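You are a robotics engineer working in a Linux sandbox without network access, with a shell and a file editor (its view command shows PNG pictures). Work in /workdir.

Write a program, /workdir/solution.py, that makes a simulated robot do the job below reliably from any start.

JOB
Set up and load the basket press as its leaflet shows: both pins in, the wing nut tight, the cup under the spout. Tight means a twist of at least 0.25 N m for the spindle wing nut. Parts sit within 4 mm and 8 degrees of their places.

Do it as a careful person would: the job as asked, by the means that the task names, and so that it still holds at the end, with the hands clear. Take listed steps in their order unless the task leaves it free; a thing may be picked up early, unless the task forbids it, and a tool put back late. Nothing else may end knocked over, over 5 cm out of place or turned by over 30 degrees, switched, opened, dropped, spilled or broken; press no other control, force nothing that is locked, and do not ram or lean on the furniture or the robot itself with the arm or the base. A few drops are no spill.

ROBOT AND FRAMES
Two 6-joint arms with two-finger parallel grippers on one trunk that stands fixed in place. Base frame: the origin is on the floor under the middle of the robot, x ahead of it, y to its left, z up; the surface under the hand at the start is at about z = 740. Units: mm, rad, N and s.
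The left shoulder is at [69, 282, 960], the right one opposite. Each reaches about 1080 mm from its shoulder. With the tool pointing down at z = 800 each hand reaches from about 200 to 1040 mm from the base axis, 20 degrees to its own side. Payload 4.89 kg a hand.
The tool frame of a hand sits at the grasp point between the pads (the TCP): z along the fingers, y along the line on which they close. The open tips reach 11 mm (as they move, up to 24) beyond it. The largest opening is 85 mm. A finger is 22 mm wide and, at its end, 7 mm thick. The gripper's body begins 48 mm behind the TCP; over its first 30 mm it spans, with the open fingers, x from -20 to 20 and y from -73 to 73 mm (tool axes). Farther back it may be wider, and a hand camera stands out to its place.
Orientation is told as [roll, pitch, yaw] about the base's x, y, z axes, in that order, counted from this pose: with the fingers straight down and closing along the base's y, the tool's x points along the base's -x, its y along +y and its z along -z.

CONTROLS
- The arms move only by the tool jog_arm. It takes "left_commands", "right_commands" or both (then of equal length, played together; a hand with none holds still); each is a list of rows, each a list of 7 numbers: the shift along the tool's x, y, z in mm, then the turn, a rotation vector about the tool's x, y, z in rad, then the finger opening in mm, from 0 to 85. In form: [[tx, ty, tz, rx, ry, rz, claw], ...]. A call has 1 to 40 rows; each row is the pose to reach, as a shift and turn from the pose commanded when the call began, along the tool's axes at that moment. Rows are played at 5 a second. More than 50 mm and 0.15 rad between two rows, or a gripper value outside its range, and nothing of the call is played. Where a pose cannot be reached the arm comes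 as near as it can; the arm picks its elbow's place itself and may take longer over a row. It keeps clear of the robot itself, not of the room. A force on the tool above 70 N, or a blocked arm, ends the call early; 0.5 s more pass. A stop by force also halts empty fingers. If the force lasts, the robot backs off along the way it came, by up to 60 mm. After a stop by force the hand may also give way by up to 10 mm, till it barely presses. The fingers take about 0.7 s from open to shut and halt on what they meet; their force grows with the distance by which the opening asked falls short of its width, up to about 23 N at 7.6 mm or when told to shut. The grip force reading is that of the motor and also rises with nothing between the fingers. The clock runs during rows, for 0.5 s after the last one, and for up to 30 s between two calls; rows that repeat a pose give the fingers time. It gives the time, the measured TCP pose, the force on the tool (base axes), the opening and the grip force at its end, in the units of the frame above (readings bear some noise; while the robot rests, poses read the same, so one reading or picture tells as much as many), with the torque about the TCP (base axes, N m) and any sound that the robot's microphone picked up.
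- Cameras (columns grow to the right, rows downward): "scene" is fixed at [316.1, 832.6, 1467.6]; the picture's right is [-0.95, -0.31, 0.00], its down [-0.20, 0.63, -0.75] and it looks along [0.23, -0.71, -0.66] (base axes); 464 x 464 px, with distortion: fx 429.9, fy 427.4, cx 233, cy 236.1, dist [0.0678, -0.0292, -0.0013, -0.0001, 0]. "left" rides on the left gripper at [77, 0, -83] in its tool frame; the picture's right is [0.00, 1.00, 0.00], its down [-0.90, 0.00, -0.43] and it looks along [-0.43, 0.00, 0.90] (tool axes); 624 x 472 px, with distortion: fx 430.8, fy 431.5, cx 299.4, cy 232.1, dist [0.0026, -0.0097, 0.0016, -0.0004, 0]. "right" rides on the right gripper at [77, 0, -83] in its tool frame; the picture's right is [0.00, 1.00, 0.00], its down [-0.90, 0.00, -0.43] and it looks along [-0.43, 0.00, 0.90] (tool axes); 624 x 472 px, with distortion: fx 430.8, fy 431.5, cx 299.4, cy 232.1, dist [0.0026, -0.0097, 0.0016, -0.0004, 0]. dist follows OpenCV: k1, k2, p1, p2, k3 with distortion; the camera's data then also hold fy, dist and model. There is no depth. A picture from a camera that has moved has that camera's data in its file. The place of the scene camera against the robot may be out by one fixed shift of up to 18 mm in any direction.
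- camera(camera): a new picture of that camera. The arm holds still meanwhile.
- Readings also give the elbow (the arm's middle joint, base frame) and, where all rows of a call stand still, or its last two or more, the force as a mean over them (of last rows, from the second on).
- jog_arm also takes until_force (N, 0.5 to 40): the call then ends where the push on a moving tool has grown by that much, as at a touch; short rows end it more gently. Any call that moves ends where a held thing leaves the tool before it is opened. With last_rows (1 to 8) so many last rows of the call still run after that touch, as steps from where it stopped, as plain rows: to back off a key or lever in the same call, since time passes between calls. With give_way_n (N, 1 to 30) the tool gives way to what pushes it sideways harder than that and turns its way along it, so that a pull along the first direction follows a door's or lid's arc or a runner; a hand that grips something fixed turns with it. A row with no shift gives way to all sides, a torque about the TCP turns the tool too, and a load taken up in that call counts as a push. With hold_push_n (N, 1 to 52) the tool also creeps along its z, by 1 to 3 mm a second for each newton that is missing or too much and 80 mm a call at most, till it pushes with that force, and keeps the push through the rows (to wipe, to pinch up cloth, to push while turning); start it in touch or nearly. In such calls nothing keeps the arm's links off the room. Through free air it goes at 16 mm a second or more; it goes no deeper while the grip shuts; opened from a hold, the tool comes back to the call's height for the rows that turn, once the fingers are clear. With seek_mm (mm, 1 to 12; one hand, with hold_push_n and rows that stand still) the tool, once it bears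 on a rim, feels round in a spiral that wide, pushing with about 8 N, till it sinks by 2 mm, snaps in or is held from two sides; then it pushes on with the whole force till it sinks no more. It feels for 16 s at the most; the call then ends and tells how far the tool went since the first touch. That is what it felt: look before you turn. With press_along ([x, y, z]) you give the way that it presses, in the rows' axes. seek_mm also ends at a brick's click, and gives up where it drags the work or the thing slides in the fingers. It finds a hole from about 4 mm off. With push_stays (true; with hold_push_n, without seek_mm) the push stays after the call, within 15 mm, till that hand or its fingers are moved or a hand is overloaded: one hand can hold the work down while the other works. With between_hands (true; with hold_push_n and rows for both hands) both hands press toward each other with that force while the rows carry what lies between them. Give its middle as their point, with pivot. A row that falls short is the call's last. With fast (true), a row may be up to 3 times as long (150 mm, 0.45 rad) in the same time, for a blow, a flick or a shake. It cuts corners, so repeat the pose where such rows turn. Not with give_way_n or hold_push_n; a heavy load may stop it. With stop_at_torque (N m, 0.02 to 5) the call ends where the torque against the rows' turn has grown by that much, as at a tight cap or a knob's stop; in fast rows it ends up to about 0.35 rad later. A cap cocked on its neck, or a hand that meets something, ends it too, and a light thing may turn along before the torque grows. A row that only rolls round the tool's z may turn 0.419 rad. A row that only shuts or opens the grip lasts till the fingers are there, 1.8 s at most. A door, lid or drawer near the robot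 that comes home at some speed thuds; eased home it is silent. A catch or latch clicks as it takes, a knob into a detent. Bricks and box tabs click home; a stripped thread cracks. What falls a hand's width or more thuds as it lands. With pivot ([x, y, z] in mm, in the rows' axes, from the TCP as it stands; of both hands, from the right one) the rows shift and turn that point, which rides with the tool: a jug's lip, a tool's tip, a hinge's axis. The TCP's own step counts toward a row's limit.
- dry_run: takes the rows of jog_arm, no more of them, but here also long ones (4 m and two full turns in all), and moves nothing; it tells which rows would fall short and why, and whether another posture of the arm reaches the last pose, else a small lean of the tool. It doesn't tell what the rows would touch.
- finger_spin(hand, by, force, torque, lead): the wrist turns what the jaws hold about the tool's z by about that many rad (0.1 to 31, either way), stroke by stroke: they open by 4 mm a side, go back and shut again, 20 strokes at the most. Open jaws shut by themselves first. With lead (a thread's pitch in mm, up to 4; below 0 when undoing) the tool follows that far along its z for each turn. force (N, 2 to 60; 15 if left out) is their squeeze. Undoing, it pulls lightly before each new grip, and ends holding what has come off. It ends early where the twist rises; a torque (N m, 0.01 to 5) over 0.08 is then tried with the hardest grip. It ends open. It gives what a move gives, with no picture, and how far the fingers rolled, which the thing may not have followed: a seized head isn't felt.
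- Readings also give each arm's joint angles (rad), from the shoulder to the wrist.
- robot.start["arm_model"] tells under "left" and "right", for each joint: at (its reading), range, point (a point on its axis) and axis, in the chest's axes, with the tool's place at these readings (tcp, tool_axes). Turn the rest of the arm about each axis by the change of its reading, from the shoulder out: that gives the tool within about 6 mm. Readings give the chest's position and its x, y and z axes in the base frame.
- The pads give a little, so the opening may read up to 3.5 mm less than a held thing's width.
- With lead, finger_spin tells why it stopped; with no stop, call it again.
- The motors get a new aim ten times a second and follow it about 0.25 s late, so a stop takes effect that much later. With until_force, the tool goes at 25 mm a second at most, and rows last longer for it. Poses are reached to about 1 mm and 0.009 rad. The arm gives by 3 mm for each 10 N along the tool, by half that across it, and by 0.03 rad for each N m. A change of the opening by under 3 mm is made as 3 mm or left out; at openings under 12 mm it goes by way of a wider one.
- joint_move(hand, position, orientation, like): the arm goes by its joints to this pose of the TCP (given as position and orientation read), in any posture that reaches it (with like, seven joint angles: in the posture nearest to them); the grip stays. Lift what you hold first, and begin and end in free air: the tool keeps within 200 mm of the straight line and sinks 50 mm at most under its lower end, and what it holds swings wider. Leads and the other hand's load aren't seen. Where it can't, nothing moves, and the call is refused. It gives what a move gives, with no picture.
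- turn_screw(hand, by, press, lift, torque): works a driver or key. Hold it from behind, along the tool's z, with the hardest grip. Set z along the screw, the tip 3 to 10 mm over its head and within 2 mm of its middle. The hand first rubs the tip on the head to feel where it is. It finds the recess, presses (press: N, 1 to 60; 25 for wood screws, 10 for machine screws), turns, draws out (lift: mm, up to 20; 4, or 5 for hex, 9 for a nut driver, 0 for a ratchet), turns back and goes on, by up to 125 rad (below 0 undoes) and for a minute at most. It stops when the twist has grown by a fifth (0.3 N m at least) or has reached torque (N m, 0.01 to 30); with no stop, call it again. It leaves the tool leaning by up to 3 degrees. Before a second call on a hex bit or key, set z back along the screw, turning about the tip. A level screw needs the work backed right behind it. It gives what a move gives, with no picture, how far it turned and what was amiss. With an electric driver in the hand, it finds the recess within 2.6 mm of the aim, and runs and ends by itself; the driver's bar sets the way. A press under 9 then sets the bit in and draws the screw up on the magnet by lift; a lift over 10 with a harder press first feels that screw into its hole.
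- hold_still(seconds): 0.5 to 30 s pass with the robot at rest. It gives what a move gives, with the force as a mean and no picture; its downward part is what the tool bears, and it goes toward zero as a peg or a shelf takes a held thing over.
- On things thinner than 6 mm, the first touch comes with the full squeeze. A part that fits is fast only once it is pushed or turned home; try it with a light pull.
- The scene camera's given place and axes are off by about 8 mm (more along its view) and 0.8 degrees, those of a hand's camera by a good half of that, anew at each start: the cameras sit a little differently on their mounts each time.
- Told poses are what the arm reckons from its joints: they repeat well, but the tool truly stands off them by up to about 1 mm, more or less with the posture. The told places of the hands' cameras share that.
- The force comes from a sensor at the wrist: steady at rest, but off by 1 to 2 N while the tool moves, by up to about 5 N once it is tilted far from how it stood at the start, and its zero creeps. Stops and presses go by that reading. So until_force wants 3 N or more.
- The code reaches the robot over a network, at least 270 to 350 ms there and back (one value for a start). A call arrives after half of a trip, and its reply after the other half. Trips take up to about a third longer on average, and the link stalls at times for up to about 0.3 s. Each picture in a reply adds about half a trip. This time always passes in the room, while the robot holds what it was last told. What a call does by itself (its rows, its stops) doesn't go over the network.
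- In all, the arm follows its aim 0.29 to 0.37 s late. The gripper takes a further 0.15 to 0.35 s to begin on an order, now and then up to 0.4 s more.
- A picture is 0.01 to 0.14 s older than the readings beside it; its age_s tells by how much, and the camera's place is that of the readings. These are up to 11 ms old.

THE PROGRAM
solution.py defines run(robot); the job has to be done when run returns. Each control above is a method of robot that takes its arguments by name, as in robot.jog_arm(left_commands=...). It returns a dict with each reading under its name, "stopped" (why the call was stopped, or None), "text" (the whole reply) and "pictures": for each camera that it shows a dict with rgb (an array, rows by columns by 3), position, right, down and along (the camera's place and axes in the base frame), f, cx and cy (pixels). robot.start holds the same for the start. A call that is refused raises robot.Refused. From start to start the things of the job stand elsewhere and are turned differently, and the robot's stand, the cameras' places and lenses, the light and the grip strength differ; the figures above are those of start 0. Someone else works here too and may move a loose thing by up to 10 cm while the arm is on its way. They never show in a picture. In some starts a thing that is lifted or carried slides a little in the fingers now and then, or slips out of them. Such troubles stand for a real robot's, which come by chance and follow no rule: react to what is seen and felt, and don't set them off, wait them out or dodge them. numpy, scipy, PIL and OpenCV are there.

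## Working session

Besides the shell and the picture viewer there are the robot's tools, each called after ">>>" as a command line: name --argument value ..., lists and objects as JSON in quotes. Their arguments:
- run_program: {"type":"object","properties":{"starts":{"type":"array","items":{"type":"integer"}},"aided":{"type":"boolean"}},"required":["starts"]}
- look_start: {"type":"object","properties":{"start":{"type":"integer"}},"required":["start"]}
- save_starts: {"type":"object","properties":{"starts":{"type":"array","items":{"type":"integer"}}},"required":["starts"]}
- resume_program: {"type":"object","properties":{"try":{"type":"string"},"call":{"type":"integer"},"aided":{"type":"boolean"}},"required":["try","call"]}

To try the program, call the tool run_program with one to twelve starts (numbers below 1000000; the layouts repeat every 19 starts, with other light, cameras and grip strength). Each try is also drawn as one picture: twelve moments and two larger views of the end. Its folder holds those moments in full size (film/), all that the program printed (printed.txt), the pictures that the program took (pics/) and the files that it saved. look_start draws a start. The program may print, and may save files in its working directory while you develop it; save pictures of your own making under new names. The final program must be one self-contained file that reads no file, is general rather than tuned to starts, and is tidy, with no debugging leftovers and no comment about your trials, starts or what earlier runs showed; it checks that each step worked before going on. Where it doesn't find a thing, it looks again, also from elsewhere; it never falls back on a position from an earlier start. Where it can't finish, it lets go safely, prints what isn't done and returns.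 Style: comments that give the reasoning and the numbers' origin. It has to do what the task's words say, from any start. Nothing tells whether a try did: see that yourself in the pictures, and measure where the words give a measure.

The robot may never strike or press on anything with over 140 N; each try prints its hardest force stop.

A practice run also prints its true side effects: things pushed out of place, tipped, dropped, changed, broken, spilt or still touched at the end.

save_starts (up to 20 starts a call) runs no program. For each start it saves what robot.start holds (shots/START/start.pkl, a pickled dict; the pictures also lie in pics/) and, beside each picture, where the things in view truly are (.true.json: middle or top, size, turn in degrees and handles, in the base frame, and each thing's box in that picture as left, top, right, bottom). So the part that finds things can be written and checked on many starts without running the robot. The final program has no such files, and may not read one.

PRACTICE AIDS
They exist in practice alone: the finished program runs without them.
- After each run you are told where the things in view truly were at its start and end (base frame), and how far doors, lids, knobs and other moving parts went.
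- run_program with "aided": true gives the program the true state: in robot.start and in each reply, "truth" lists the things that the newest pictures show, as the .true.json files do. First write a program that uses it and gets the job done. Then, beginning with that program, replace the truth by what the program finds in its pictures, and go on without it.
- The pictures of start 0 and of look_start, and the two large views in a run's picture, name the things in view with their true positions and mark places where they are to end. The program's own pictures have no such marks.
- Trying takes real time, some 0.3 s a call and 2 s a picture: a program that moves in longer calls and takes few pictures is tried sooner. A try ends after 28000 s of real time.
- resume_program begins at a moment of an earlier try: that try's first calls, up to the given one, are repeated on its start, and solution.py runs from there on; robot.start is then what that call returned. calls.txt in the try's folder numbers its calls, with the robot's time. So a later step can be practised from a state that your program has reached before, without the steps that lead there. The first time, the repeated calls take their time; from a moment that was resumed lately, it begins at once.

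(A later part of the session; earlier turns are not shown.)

View /workdir/view/a.png

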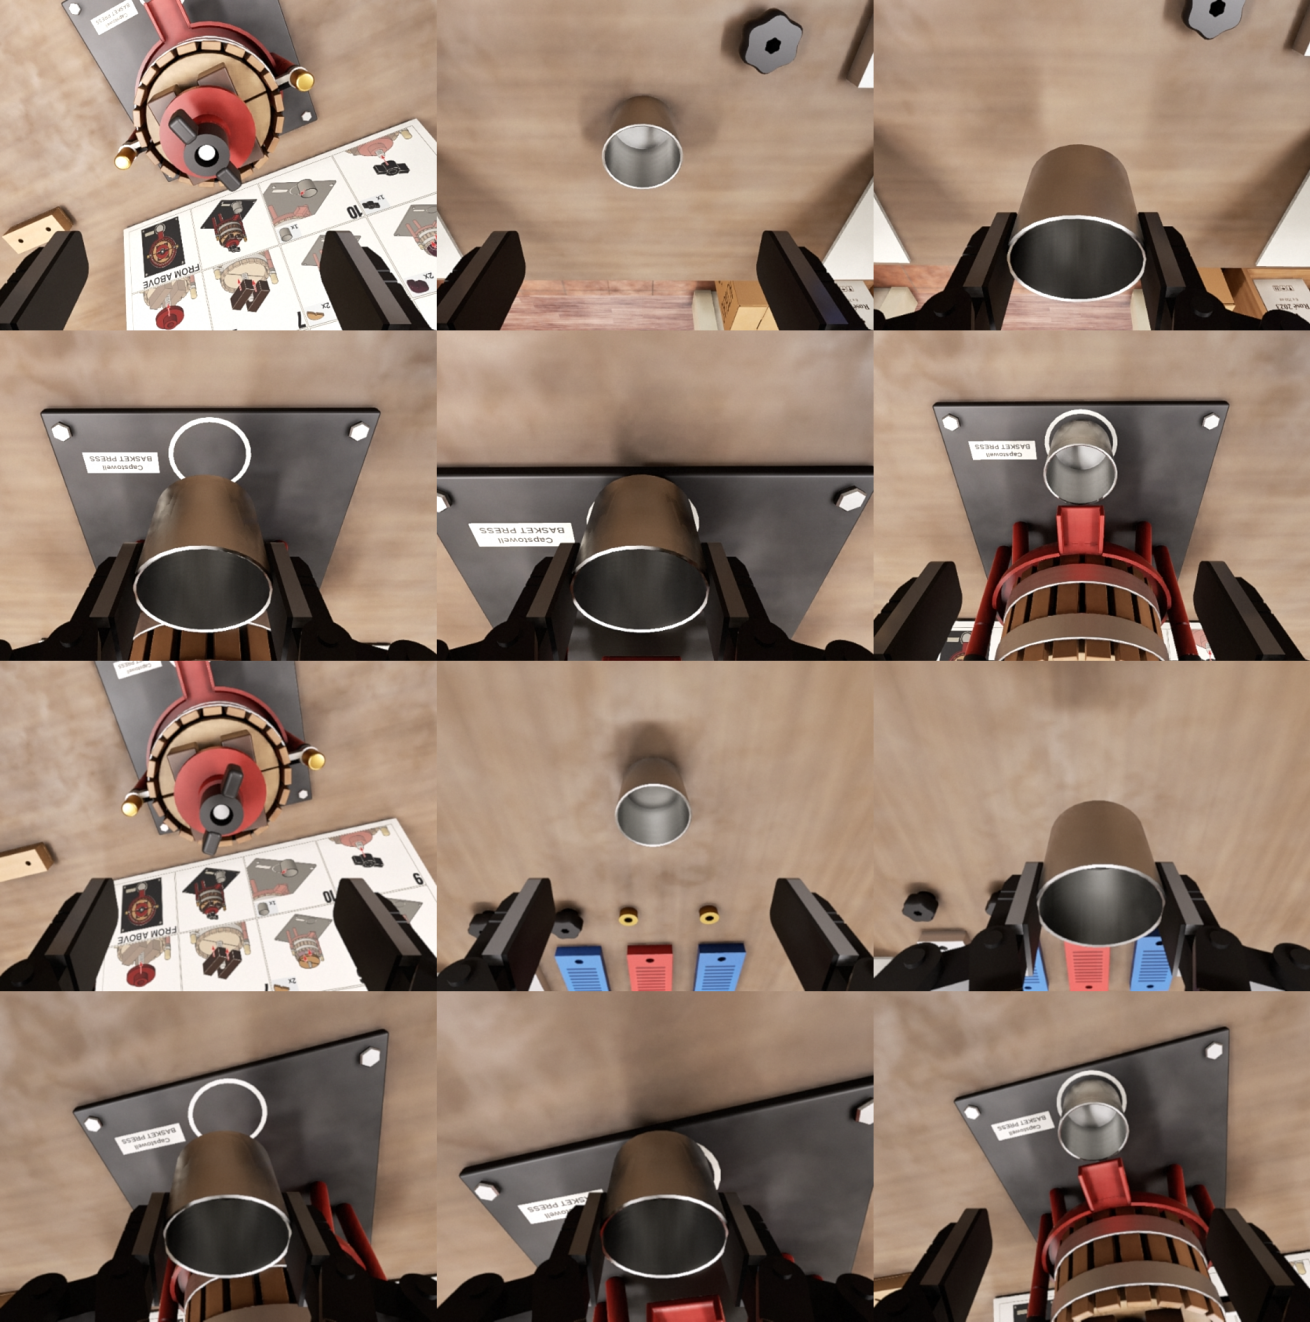

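>>> save_starts --starts '[138]'

```text
shots/138: start.pkl, pics/000_scene.true.json, pics/000_right.true.json, pics/000_left.true.json
```

```bash
cd /workdir; cat src/i_plan.py
```

```text
# --------------------------------------------------------------------------------------
# Planning: where each part goes, the ways to hold it, and the choice among them.
# --------------------------------------------------------------------------------------
HOVER = 85.0  # from this far behind a grasp, the part lies in the middle of the hand's picture
LEANS = np.radians([0, 12, -12, 24, -24, 36, -36, 48, -48])


class Grasp:
    """A way to hold a part: the tool's pose in the part's frame, and the width between the pads."""

    def __init__(self, tool, width, play, cost):
        self.tool, self.width, self.cost = tool, width, cost
        self.opening = min(WIDE, width + 2 * play)  # on the way to the part
        self.release = min(self.opening, width + 7)


def pinches(spot, axis, width, bite, cost=0.0, leans=LEANS, play=6.0, down=-UP):
    """Grasps from above that close on a spot along an axis, leaning about that axis.

    The pads' lowest corner ends bite mm under the spot; a leaning pad meets the spot near that
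    corner. Spot, axis and the way down are given in the part's frame.
    """
    frame = pose(spot)
    across = unit(np.cross(axis, down))
    frame[:3, :3] = np.c_[across, axis, np.cross(across, axis)]
    grasps = []
    for lean in leans:
        aside = 9.6 * np.sin(lean)
        depth = (bite - (11 - abs(aside)) * abs(np.sin(lean))) / np.cos(lean)
        tool = frame @ pose(turn=(0, lean, 0)) @ pose((aside, 0, depth - tip_reach(width)))
        grasps += [Grasp(tool @ flat(yaw=flip), width, play, cost + 1.5 * lean ** 2) for flip in (0, np.pi)]
    return grasps


ROUND = [level(k * np.pi / 12) for k in range(12)]
STAVE_GAPS = {k: level(k * np.pi / 10) for k in range(-4, 5)}

# The grasps with which upright parts go into the press.
# A half is held by its wall, at a gap between two staves, so that each pad lies on both.
HALF_GRASPS = [grasp for k in range(-3, 4) for bite, cost in ((12, 0), (6, 0.5))
               for grasp in pinches(56.3 * STAVE_GAPS[k] + (HALF_HEIGHT - 9) * UP, STAVE_GAPS[k],
                                    7.5, bite, cost + 0.06 * k * k, LEANS[:7], play=7)]
GRASPS = {
    BLACK_HALF: HALF_GRASPS,
    SILVER_HALF: HALF_GRASPS,
    # Bags and boards are held across, beside the notch, where the inner finger clears the spindle.
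    MASH_BAG: [grasp for y in (-26, -22, 22, 26)
               for grasp in pinches((24.5, y, BAG_HEIGHT - 12), X, 46, 9, 0.1 * (abs(y) - 22), play=8)],
    HALF_MOON: [grasp for y in (-26, -22, 22, 26) for grasp in pinches((25, y, 8), X, 48, 6, 0.1 * (abs(y) - 22))],
    PRESS_BLOCK: pinches((0, 0, 15), X, 73.4, 7) + [
        grasp for x in (-24, 0, 24) for grasp in pinches((x, 0, 16), Y, 21.4, 8, 0.3 + abs(x) / 50)],
    THRUST_PLATE: [grasp for axis in ROUND for grasp in pinches((0, 0, 16), axis, 32, 5.5)],
    WING_NUT: pinches((0, 0, 13), Y, 28.4, 8) + pinches((0, 0, 14), X, 59.2, 7, 0.5),
    # Held near the pads' edge, the cup goes under the spout with 7 mm more room for the hand.
    MUST_CUP: [grasp for axis in ROUND for grasp in pinches((0, 0, 30), axis, 47, 8)] + [
        grasp for axis in ROUND for side in (-7, 7)
        for grasp in pinches(30 * UP + side * np.cross(UP, axis), axis, 47, 10, 1.5, leans=(0.08 * np.sign(side),))],
    # A pin lies flat and has to stand: the hand's leans before and after add up to a right angle.
    BASKET_PIN: pinches((0, 0, 10), Y, 14, 5.5, down=X,
                        leans=np.radians([0, 10, -10, 20, -20, 27, -27, 34, -34, 45, -45, 54, -54])),
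}
# An easel is held in the middle of its panel's top edge, between the struts.
EASEL_GRASPS = pinches((146, 256, 0), level(-np.pi / 6), 3, 18, play=14, down=-level(np.pi / 3))

# All the lines on which a part can be pinched at all, as (spot, axis, width): for one that is
# hemmed in or has fallen over.
HALF_LINES = ([(56.3 * axis + z * UP, axis, 7.5) for axis in STAVE_GAPS.values() for z in (7, 36, 65)]
              + [(56.3 * axis + 36 * UP, UP, 71.6) for axis in STAVE_GAPS.values()])
LINES = {
    BLACK_HALF: HALF_LINES,
    SILVER_HALF: HALF_LINES,
    MASH_BAG: [((24.5, y, z), X, 48) for y in (-22, 0, 22) for z in (13, 26, 39)]
    + [((x, y, 26), UP, BAG_HEIGHT) for x, y in ((16, 0), (34, 0), (22, -25), (22, 25))],
    HALF_MOON: [((25, y, 7), level(turn), 50) for y in (-12, 0, 12) for turn in (-0.3, 0, 0.3)]
    + [((x, y, 7), UP, BOARD_HEIGHT) for x, y in ((17, 0), (40, 0), (12, -30), (12, 30))],
    PRESS_BLOCK: [((0, 0, 13), X, 73.4)] + [((x, 0, 13), axis, width) for x in (-28, 0, 28)
                                            for axis, width in ((Y, 21.4), (UP, BLOCK_HEIGHT))],
    THRUST_PLATE: [((0, 0, z), axis, width) for axis in ROUND for z, width in ((16, 32), (4.5, 67.8))]
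    + [(side * 28 * axis + 4 * UP, UP, 8.2) for axis in ROUND[::2] for side in (-1, 1)],
    WING_NUT: [((0, 0, 11), axis, 28.4) for axis in ROUND[4:9]] + [((0, 0, 14), X, 59.2), ((0, 0, 11), UP, 22)]
    + [((x, 0, 14), Y, 7.6) for x in (-27, 27)],
    MUST_CUP: [((0, 0, z), axis, width) for axis in ROUND for z, width in ((12, 44), (30, 47))]
    + [((0, 0, 21), UP, 41.5)],
    BASKET_PIN: [((0, 0, z), level(np.pi / 2 + turn), width) for turn in (-0.2, 0, 0.2)
                 for z, width in ((22, 14), (10, 14), (-2, 14), (-14, 5.8), (-26, 5.8))]
    + [((0, y, -7), UP, PIN_SHAFT + PIN_HEAD) for y in (-6, 0, 6)],
}


def spare_grasps(thing, table):
    """Grasps on all of a thing's lines that are level enough as it lies now."""
    down, grasps = -thing.pose[2, :3], []
    for (spot, axis, width), play in itertools.product(LINES[thing.kind], (5.5, 3.2)):
        slope = abs(down @ axis)
        # The lower finger's outer edge stays 1.3 mm over the table.
        room = apply(thing.pose, spot)[2] - table - 1.3 - (width / 2 + play + 7) * slope
        for bite in {min(room, 9.0), min(room, 4.0)}:
            if slope < 0.6 and bite > 1.5:
                grasps += pinches(spot, axis, width, bite, 4 / bite + 0.1 * (5.5 - play) + slope, play=play, down=down)
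    return grasps


class Place:
    """Where a part belongs, in the press's frame.

    mouth: the height from which on the part has to be well lined up.
    above: the height from which it comes straight down.
    drop: the fingers do not fit into the basket beside this part, so they let go at its rim.
    entry: the part comes down that far to the side of its place and then moves in.
    thread: the part is let go that far above its place, and then screwed down.
    """

    def __init__(self, name, kind, T, mouth, above=SPINDLE_TOP + 18, drop=False, entry=(0, 0, 0), thread=0.0):
        self.name, self.kind, self.pose, self.mouth, self.above = name, kind, T, mouth, above
        self.drop, self.entry, self.thread = drop, np.array(entry, float), thread
        self.free_turn = kind is BASKET_PIN or kind is WING_NUT or not kind.repeats
        count = 24 if self.free_turn else kind.repeats
        self.variants = [T @ flat(z=thread, yaw=2 * np.pi * k / count) for k in range(count)]
        self.thing, self.done = None, False

    def error(self, T):
        """How far the middle of a part at T is from its place (mm), and how far it is turned (rad)."""
        D, middle = inv(self.pose) @ T, self.kind.shape.middle
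        turn = 0.0 if self.free_turn else wrap(yaw_of(D), 2 * np.pi / self.kind.repeats)
        return np.linalg.norm(apply(D, middle) - middle), np.hypot(turn, tilt_of(D))


BOARD_LEVEL = FLOOR + BAG_HEIGHT
BLOCK_LEVEL = BOARD_LEVEL + BOARD_HEIGHT
PLATE_LEVEL = BLOCK_LEVEL + BLOCK_HEIGHT
NUT_LEVEL = PLATE_LEVEL + PLATE_HEIGHT
FIRST_TURN = 1.5  # the nut is turned this far onto the thread before it is let go


def leaflet():
    """The leaflet's steps in their order. The back of the press is its side away from the spout."""
    sides = (("back", 0), ("front", np.pi))
    return [
        Place("black-hooped half", BLACK_HALF, flat(z=FLOOR), FLOOR + 3),
        # The halves meet with hardly a gap, and the tray leaves 8 mm round them.
        Place("silver-hooped half", SILVER_HALF, flat(z=FLOOR, yaw=np.pi), FLOOR + 3, entry=(-4, 0, 0)),
        *(Place(f"{name} pin", BASKET_PIN, flat(0, y, FLOOR + SILVER_LUG_TOP), FLOOR + SILVER_LUG_TOP)
          for name, y in (("first", -POST_Y), ("second", POST_Y))),
        *(Place(f"{name} mash bag", MASH_BAG, flat(z=FLOOR, yaw=yaw), RIM, drop=True) for name, yaw in sides),
        *(Place(f"{name} board", HALF_MOON, flat(z=BOARD_LEVEL, yaw=yaw), RIM, drop=True) for name, yaw in sides),
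        *(Place(f"{name} block", PRESS_BLOCK, flat(0, y, BLOCK_LEVEL), RIM)
          for name, y in (("first", 20), ("second", -20))),
        Place("thrust plate", THRUST_PLATE, flat(z=PLATE_LEVEL), SPINDLE_TOP),
        Place("wing nut", WING_NUT, flat(z=NUT_LEVEL), SPINDLE_TOP, thread=SPINDLE_TOP - 4 - NUT_LEVEL),
        # The spout overhangs the cup's rim by 9 mm.
        Place("cup", MUST_CUP, flat(CUP_X, 0, CUP_LEVEL), CUP_LEVEL, above=82, entry=(-15, 0, 0))]


def tightness(room):
    """What a clearance costs: nothing from 8 mm on, and under 1 mm it will not do."""
    return np.inf if room < 1 else max(0.0, 8 - room) ** 2 / 16


def strain(arm, T):
    """What a posture costs: a nearly straight elbow or a wrist near its end leaves no way to correct."""
    joints = arm.kinematics.solve(T, arm.world.slack)
    if joints is None:
        return np.inf
    return 2 * max(0.0, 0.7 - joints[2]) + max(0.0, abs(joints[5]) - 2.4) + max(0.0, abs(joints[4] - np.pi / 2) - 0.7)


def slant_of(T):
    """How far the z axis of a tool or camera is from pointing straight down."""
    return np.pi - tilt_of(T)


def taking_cost(arm, thing, grasp):
    """The cost of taking a thing where it lies."""
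    tool = thing.pose @ grasp.tool
    cost = strain(arm, tool) + 2 * max(0.0, slant_of(tool @ arm.mount) - 0.5) ** 2  # steep views measure best
    for failed in arm.world.failed:  # the more it is like a grasp that did not work, the worse
        unlike = min(np.dot(gap(grasp.tool @ flat(yaw=flip), failed.tool), (0.1, 6)) for flip in (0, np.pi))
        cost += max(0.0, 2 - unlike)
    for T, opening, ignore in ((tool, grasp.opening, ()), (tool, grasp.width, (thing,)),
                               *((tool @ flat(z=-back), grasp.opening, ()) for back in (15, 35, 55)),
                               (tool @ flat(z=-HOVER), WIDE, ()), (shifted(tool, 40 * UP), grasp.width, (thing,)),
                               (shifted(tool, 100 * UP), grasp.width, (thing,))):
        if cost < np.inf:
            cost += tightness(arm.room(T, opening, ignore) + 3 * (T is not tool))
    return cost


def release_pose(world, place, target, hold, width):
    """The pose at which a part is let go that lies at hold in the tool's frame."""
    if place is None or not place.drop:
        return target
    tips = apply(target @ inv(hold), gripper_balls(round(width))[:, :3])[:, 2].min()
    return shifted(target, max(0.0, world.press.pose[2, 3] + RIM + 1.5 - tips) * UP)


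def giving_cost(arm, thing, grasp, target, place=None):
    """The cost of bringing a thing down to a pose, in the press or on the table."""
    world = arm.world
    tool = release_pose(world, place, target, inv(grasp.tool), grasp.width) @ grasp.tool
    ignore = [thing]
    if place and place.drop:
        ignore += [other for other in world.things if other.place and other.kind in HALVES]
    rise = max(60.0, world.table + place.above + 2 - target[2, 3]) if place else 100.0
    cost = strain(arm, tool) + 0.03 * (tool[2, 3] - (target @ grasp.tool)[2, 3])
    stations = [shifted(tool, height * UP) for height in (0, 25, rise)]
    if place and place.kind is BASKET_PIN:
        # From some 28 degrees off the pin's axis the camera sees the point past the head, and
        # sees it shift against the hole whichever way.
        sight = unit((tool @ arm.mount)[:3, 3] - target[:3, 3])
        cost += 8 * (np.arccos(sight[2]) - 0.5) ** 2
    if place and place.entry.any():
        stations += [shifted(T, world.press.pose[:3, :3] @ place.entry) for T in stations]
    if place and place.thread:
        stations += [target @ flat(z=z, yaw=-turn) @ grasp.tool
                     for z, turn in ((0, FIRST_TURN / 2), (0, FIRST_TURN), (60, FIRST_TURN))]
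    for T in stations:
        if cost < np.inf:
            cost += tightness(arm.room(T, grasp.release, ignore) + 3 * (T[2, 3] > tool[2, 3] + 1))
    return cost


def fingertips(spots):
    """Tool poses in which the shut fingertips bear on one of these spots from above, upright or leaning."""
    return [flat(*spot, heading) @ TOOL_DOWN @ pose(turn=(0, lean, 0)) @ pose((11 * np.sign(lean), 0, -tip_reach(0)))
            for spot in spots for heading in np.arange(24) * np.pi / 12 for lean in np.arange(-7, 8) * 0.13]


def summits(thing, spots):
    """The points at which the shut fingertips would come to bear on a thing, over those spots where they would."""
    heights = thing.middle[2] + np.arange(thing.shape.radius, -thing.shape.radius, -1)
    for x, y, _ in spots:
        layers = np.array([ring(5, z) + (x, y, 0) for z in heights]).reshape(-1, 3)
        inside = thing.shape.distance(apply(inv(thing.pose), layers)) < 0.5
        if inside.reshape(len(heights), -1).any(0).all():
            yield x, y, layers[inside.argmax(), 2]


def touching_cost(arm, thing, T, motions=()):
    """The cost of coming down on a thing with the shut fingertips, and of sliding it through some motions."""
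    cost = strain(arm, T)
    stations = [(shifted(T, height * UP), ()) for height in (9, 35, 70)]
    for tool, ignore in stations + [(motion @ T, [thing]) for motion in (np.eye(4), *motions)]:
        if cost < np.inf:
            cost += tightness(arm.room(tool, 0, ignore))
    return cost


def cheapest(options, best=(np.inf, None)):
    """The (cost, choice) that costs least, of (least cost, choice, function that gives the rest)."""
    for least, choice, rest in sorted(options, key=lambda option: option[0]):
        if least < best[0]:
            best = min(best, (least + rest(), choice), key=lambda pair: pair[0])
    return best


def usable(holds, cost_of):
    """The (cost, arm, grasp) that can be done, the cheapest first."""
    costs = [(grasp.cost + cost_of(arm, grasp), arm, grasp) for arm, grasp in holds]
    return sorted((entry for entry in costs if entry[0] < np.inf), key=lambda entry: entry[0])


def easel_hold(arms, easel, goal):
    """The (arm, grasp) with which an easel is best slid to a pose, or None."""
    start, costs = easel.pose, []
    for easel.pose in (goal, start):
        costs.append([grasp.cost + taking_cost(arm, easel, grasp) for arm in arms for grasp in EASEL_GRASPS])
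    costs = np.sum(costs, axis=0)
    return list(itertools.product(arms, EASEL_GRASPS))[costs.argmin()] if costs.min() < np.inf else None


def hands_apart(first, second):
    """Whether a second hand can come to a part that the first one holds, and the first one leave."""
    stations = [(0, first.opening, 0, second.opening), (0, first.width, 0, second.width),
                (0, first.width, 25, second.opening), (0, first.width, 50, WIDE), (0, first.width, HOVER, WIDE),
                (25, first.opening, 0, second.width), (50, first.opening, 0, second.width)]
    # The fingers' points lie 5 mm apart, so less than that may already be a touch.
    return all(ball_gap(moved(first.tool @ flat(z=-back), gripper_balls(round(opening))),
                        moved(second.tool @ flat(z=-away), gripper_balls(round(other)))) > 6
               for back, opening, away, other in stations)


def meeting_pose(giver, thing, first, second):
    """A pose of the thing in the air at which both arms can hold it, or None."""
    taker = giver.other

    def rest(T):
        stations = [(giver, T @ first.tool @ flat(z=-back)) for back in (0, 60)]
        stations += [(taker, T @ second.tool @ flat(z=-back)) for back in (0, HOVER)]
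        if min(arm.room(tool, WIDE, [thing]) for arm, tool in stations) < 20:
            return np.inf
        joints = [arm.kinematics.solve(tool) for arm, tool in stations]
        near = min(ball_gap(np.vstack(giver.kinematics.balls(joints[0])), taker.body(joints[2])),
                   ball_gap(np.vstack(taker.kinematics.balls(joints[2])), giver.body(joints[0])))
        return 0.0 if near > 25 else np.inf

    rng = np.random.default_rng(2)
    poses = [pose(rng.uniform((420, -200, 180), (700, 200, 400)) + giver.world.table * UP, turn)
             for turn in Rotation.random(1500, 3).as_rotvec()]
    return cheapest((strain(giver, T @ first.tool) + strain(taker, T @ second.tool) + slant_of(T @ second.tool) / 4,
                     T, functools.partial(rest, T)) for T in poses)[1]


class Plans:
    """The ways to get a thing to a place or nearer to it. Each gives its (cost, details)."""

    def __init__(self, arms, thing, place, spots):
        self.arms, self.thing, self.place, self.spots = arms, thing, place, spots
        self.world = arms[0].world
        self.targets = [self.world.press.pose @ variant for variant in place.variants]
        self.holds = list(itertools.product(arms, GRASPS[thing.kind]))

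    def takings(self):
        spare = itertools.product(self.arms, spare_grasps(self.thing, self.world.table))
        return usable([*self.holds, *spare], lambda arm, grasp: taking_cost(arm, self.thing, grasp))

    def givings(self):
        return usable(self.holds, lambda arm, grasp: min(giving_cost(arm, self.thing, grasp, T, self.place)
                                                         for T in self.targets))

    def wanted(self):
        """The (cost, arm, grasp) to make room for: any usual hold, or if one is free, those that set the thing in."""
        holds = [(grasp.cost, arm, grasp) for arm, grasp in self.holds]
        if self.onward_cost(self.thing.pose, holds) > 3:
            return holds
        return [(cost - self.givings[0][0], arm, grasp) for cost, arm, grasp in self.givings]

    def onward_cost(self, T, options):
        """What the cheapest of some (cost, arm, grasp) would cost if the thing lay at T."""
        start, self.thing.pose = self.thing.pose, T
        cost = cheapest((cost, arm, functools.partial(taking_cost, arm, self.thing, grasp))
                        for cost, arm, grasp in options)[0]
        self.thing.pose = start
        return cost

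    def direct(self):
        """In one go: (arm, grasp, target, place)."""
        thing, place, best = self.thing, self.place, (np.inf, None)
        for arm, grasp in sorted(self.holds, key=lambda hold: hold[1].cost):
            if grasp.cost < best[0]:
                cost = grasp.cost + taking_cost(arm, thing, grasp)
                giving = functools.partial(giving_cost, arm, thing, grasp, place=place)
                best = cheapest(((cost, (arm, grasp, T, place), functools.partial(giving, T))
                                 for T in self.targets), best)
        return best

    def way_round(self):
        """Lay it down upright where a direct move can follow: (arm, grasp, spot)."""
        firsts = [entry for entry in self.takings if slant_of(self.thing.kind.rest @ entry[2].tool) < 1.0]
        best = (np.inf, None)
        for rank, T in enumerate(self.spots if firsts and self.givings else ()):
            cost, details = cheapest((cost, (arm, grasp, T), functools.partial(giving_cost, arm, self.thing, grasp, T))
                                     for cost, arm, grasp in firsts)
            if cost + self.givings[0][0] < best[0]:
                best = min(best, (cost + self.onward_cost(T, self.givings), details), key=lambda pair: pair[0])
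            if best[0] < firsts[0][0] + self.givings[0][0] + 1.5 + rank / 100:  # the longer the search, the less choosy
                break
        return best[0] + 0.5, best[1]

    def hand_over(self):
        """Pass a part to the other hand: (arm, grasp, other's grasp, pose).

        That sets a fallen part upright, or gives a part to the only arm that can set it in.
        """
        kind, able = self.thing.kind, {arm for cost, arm, grasp in self.givings}
        firsts = [entry for entry in self.takings if not kind.upright(self.thing.pose) or able == {entry[1].other}]
        seconds = sorted((grasp for grasp in GRASPS[kind] if slant_of(kind.rest @ grasp.tool) < 0.5),
                         key=lambda grasp: grasp.cost)
        pairs = ((cost, arm, first, second) for cost, arm, first in firsts
                 for second in itertools.islice((grasp for grasp in seconds if hands_apart(first, grasp)), 2))
        for cost, arm, first, second in itertools.islice(pairs, 60):
            if (T := meeting_pose(arm, self.thing, first, second)) is not None:
                return cost + 6, (arm, first, second, T)
        return np.inf, None

    def drag(self):
        """Slide a part under the shut fingertips: (arm, touch, motion).

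        An upright one goes to where it can be grasped. A fallen one goes into the open, where
        it no longer leans on anything.
        """
        thing, world = self.thing, self.world
        fallen = not thing.kind.upright(thing.pose)
        if not fallen and apply(thing.pose, thing.shape.corners)[:, 2].max() > world.table + 30:  # it would tip over
            return np.inf, None
        spots = [thing.middle, apply(thing.pose, thing.shape.solids[0].corners.mean(0)),  # of a pin, that is its head
                 *(thing.middle + 30 * level(k * np.pi / 6) for k in range(12))]
        starts = [(touching_cost(arm, thing, T) + slant_of(T), arm, T)
                  for T in fingertips(summits(thing, spots)) for arm in self.arms]
        starts = [(cost, arm, T) for cost, arm, T in starts if cost < np.inf and arm.room(T @ flat(z=-HOVER), WIDE) > 3]
        margin = min(8, world.clearance(moved(thing.pose, thing.balls()), [thing]) - 1)
        for distance, heading in itertools.product((40, 80, 120, 160, 200), np.arange(24) * np.pi / 12):
            way = [pose(share * level(heading)) for share in range(10, distance + 1, 10)]
            swept = [moved(motion @ thing.pose, thing.balls()) for motion in way]
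            if (starts and world.clearance(np.vstack(swept), [thing]) > margin
                    and world.floor_plan.bare_room(np.vstack(swept[3:])).min() > 0):
                if (world.clearance(swept[-1], [thing]) > 25 if fallen
                        else self.onward_cost(way[-1] @ thing.pose, self.wanted) < 3):
                    cost, details = cheapest((least, (arm, inv(thing.pose) @ T, way[-1]),
                                              functools.partial(touching_cost, arm, thing, T, way[1::2]))
                                             for least, arm, T in starts)
                    if details:
                        return cost + 8, details
        return np.inf, None

    def make_way(self):
        """Slide an easel aside that keeps the arms from the thing: (easel, its new pose)."""
        world, options, wanted = self.world, [], self.wanted

        def rest(easel, goal):
            start, easel.pose = easel.pose, goal
            cost = self.onward_cost(self.thing.pose, wanted)
            easel.pose = start
            return cost if cost < 4 and easel_hold(self.arms, easel, goal) else np.inf

        for easel in [thing for thing in world.things if thing.shape is EASEL and thing not in world.fixed]:
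            for x, y, turn in itertools.product((-100, -60, 0, 60, 100), (-70, 0, 70), (-0.3, 0, 0.3)):
                way = steps(easel.pose, easel.pose @ inv(EASEL_REST) @ flat(x, y, yaw=turn) @ EASEL_REST, 15)
                swept = np.vstack([moved(T, easel.balls()) for T in way])
                # Close round the easel, the floor plan shows only its shade.
                beyond = (swept[:, 2] < world.table + 30) & (EASEL.distance(apply(inv(easel.pose), swept[:, :3])) > 30)
                if world.clearance(swept, [easel]) > 8 and (world.floor_plan.bare_room(swept[beyond]) > 0).all():
                    options.append((10 + np.hypot(x, y) / 100 + abs(turn), (easel, way[-1]),
                                    functools.partial(rest, easel, way[-1])))
        return cheapest(options)
```

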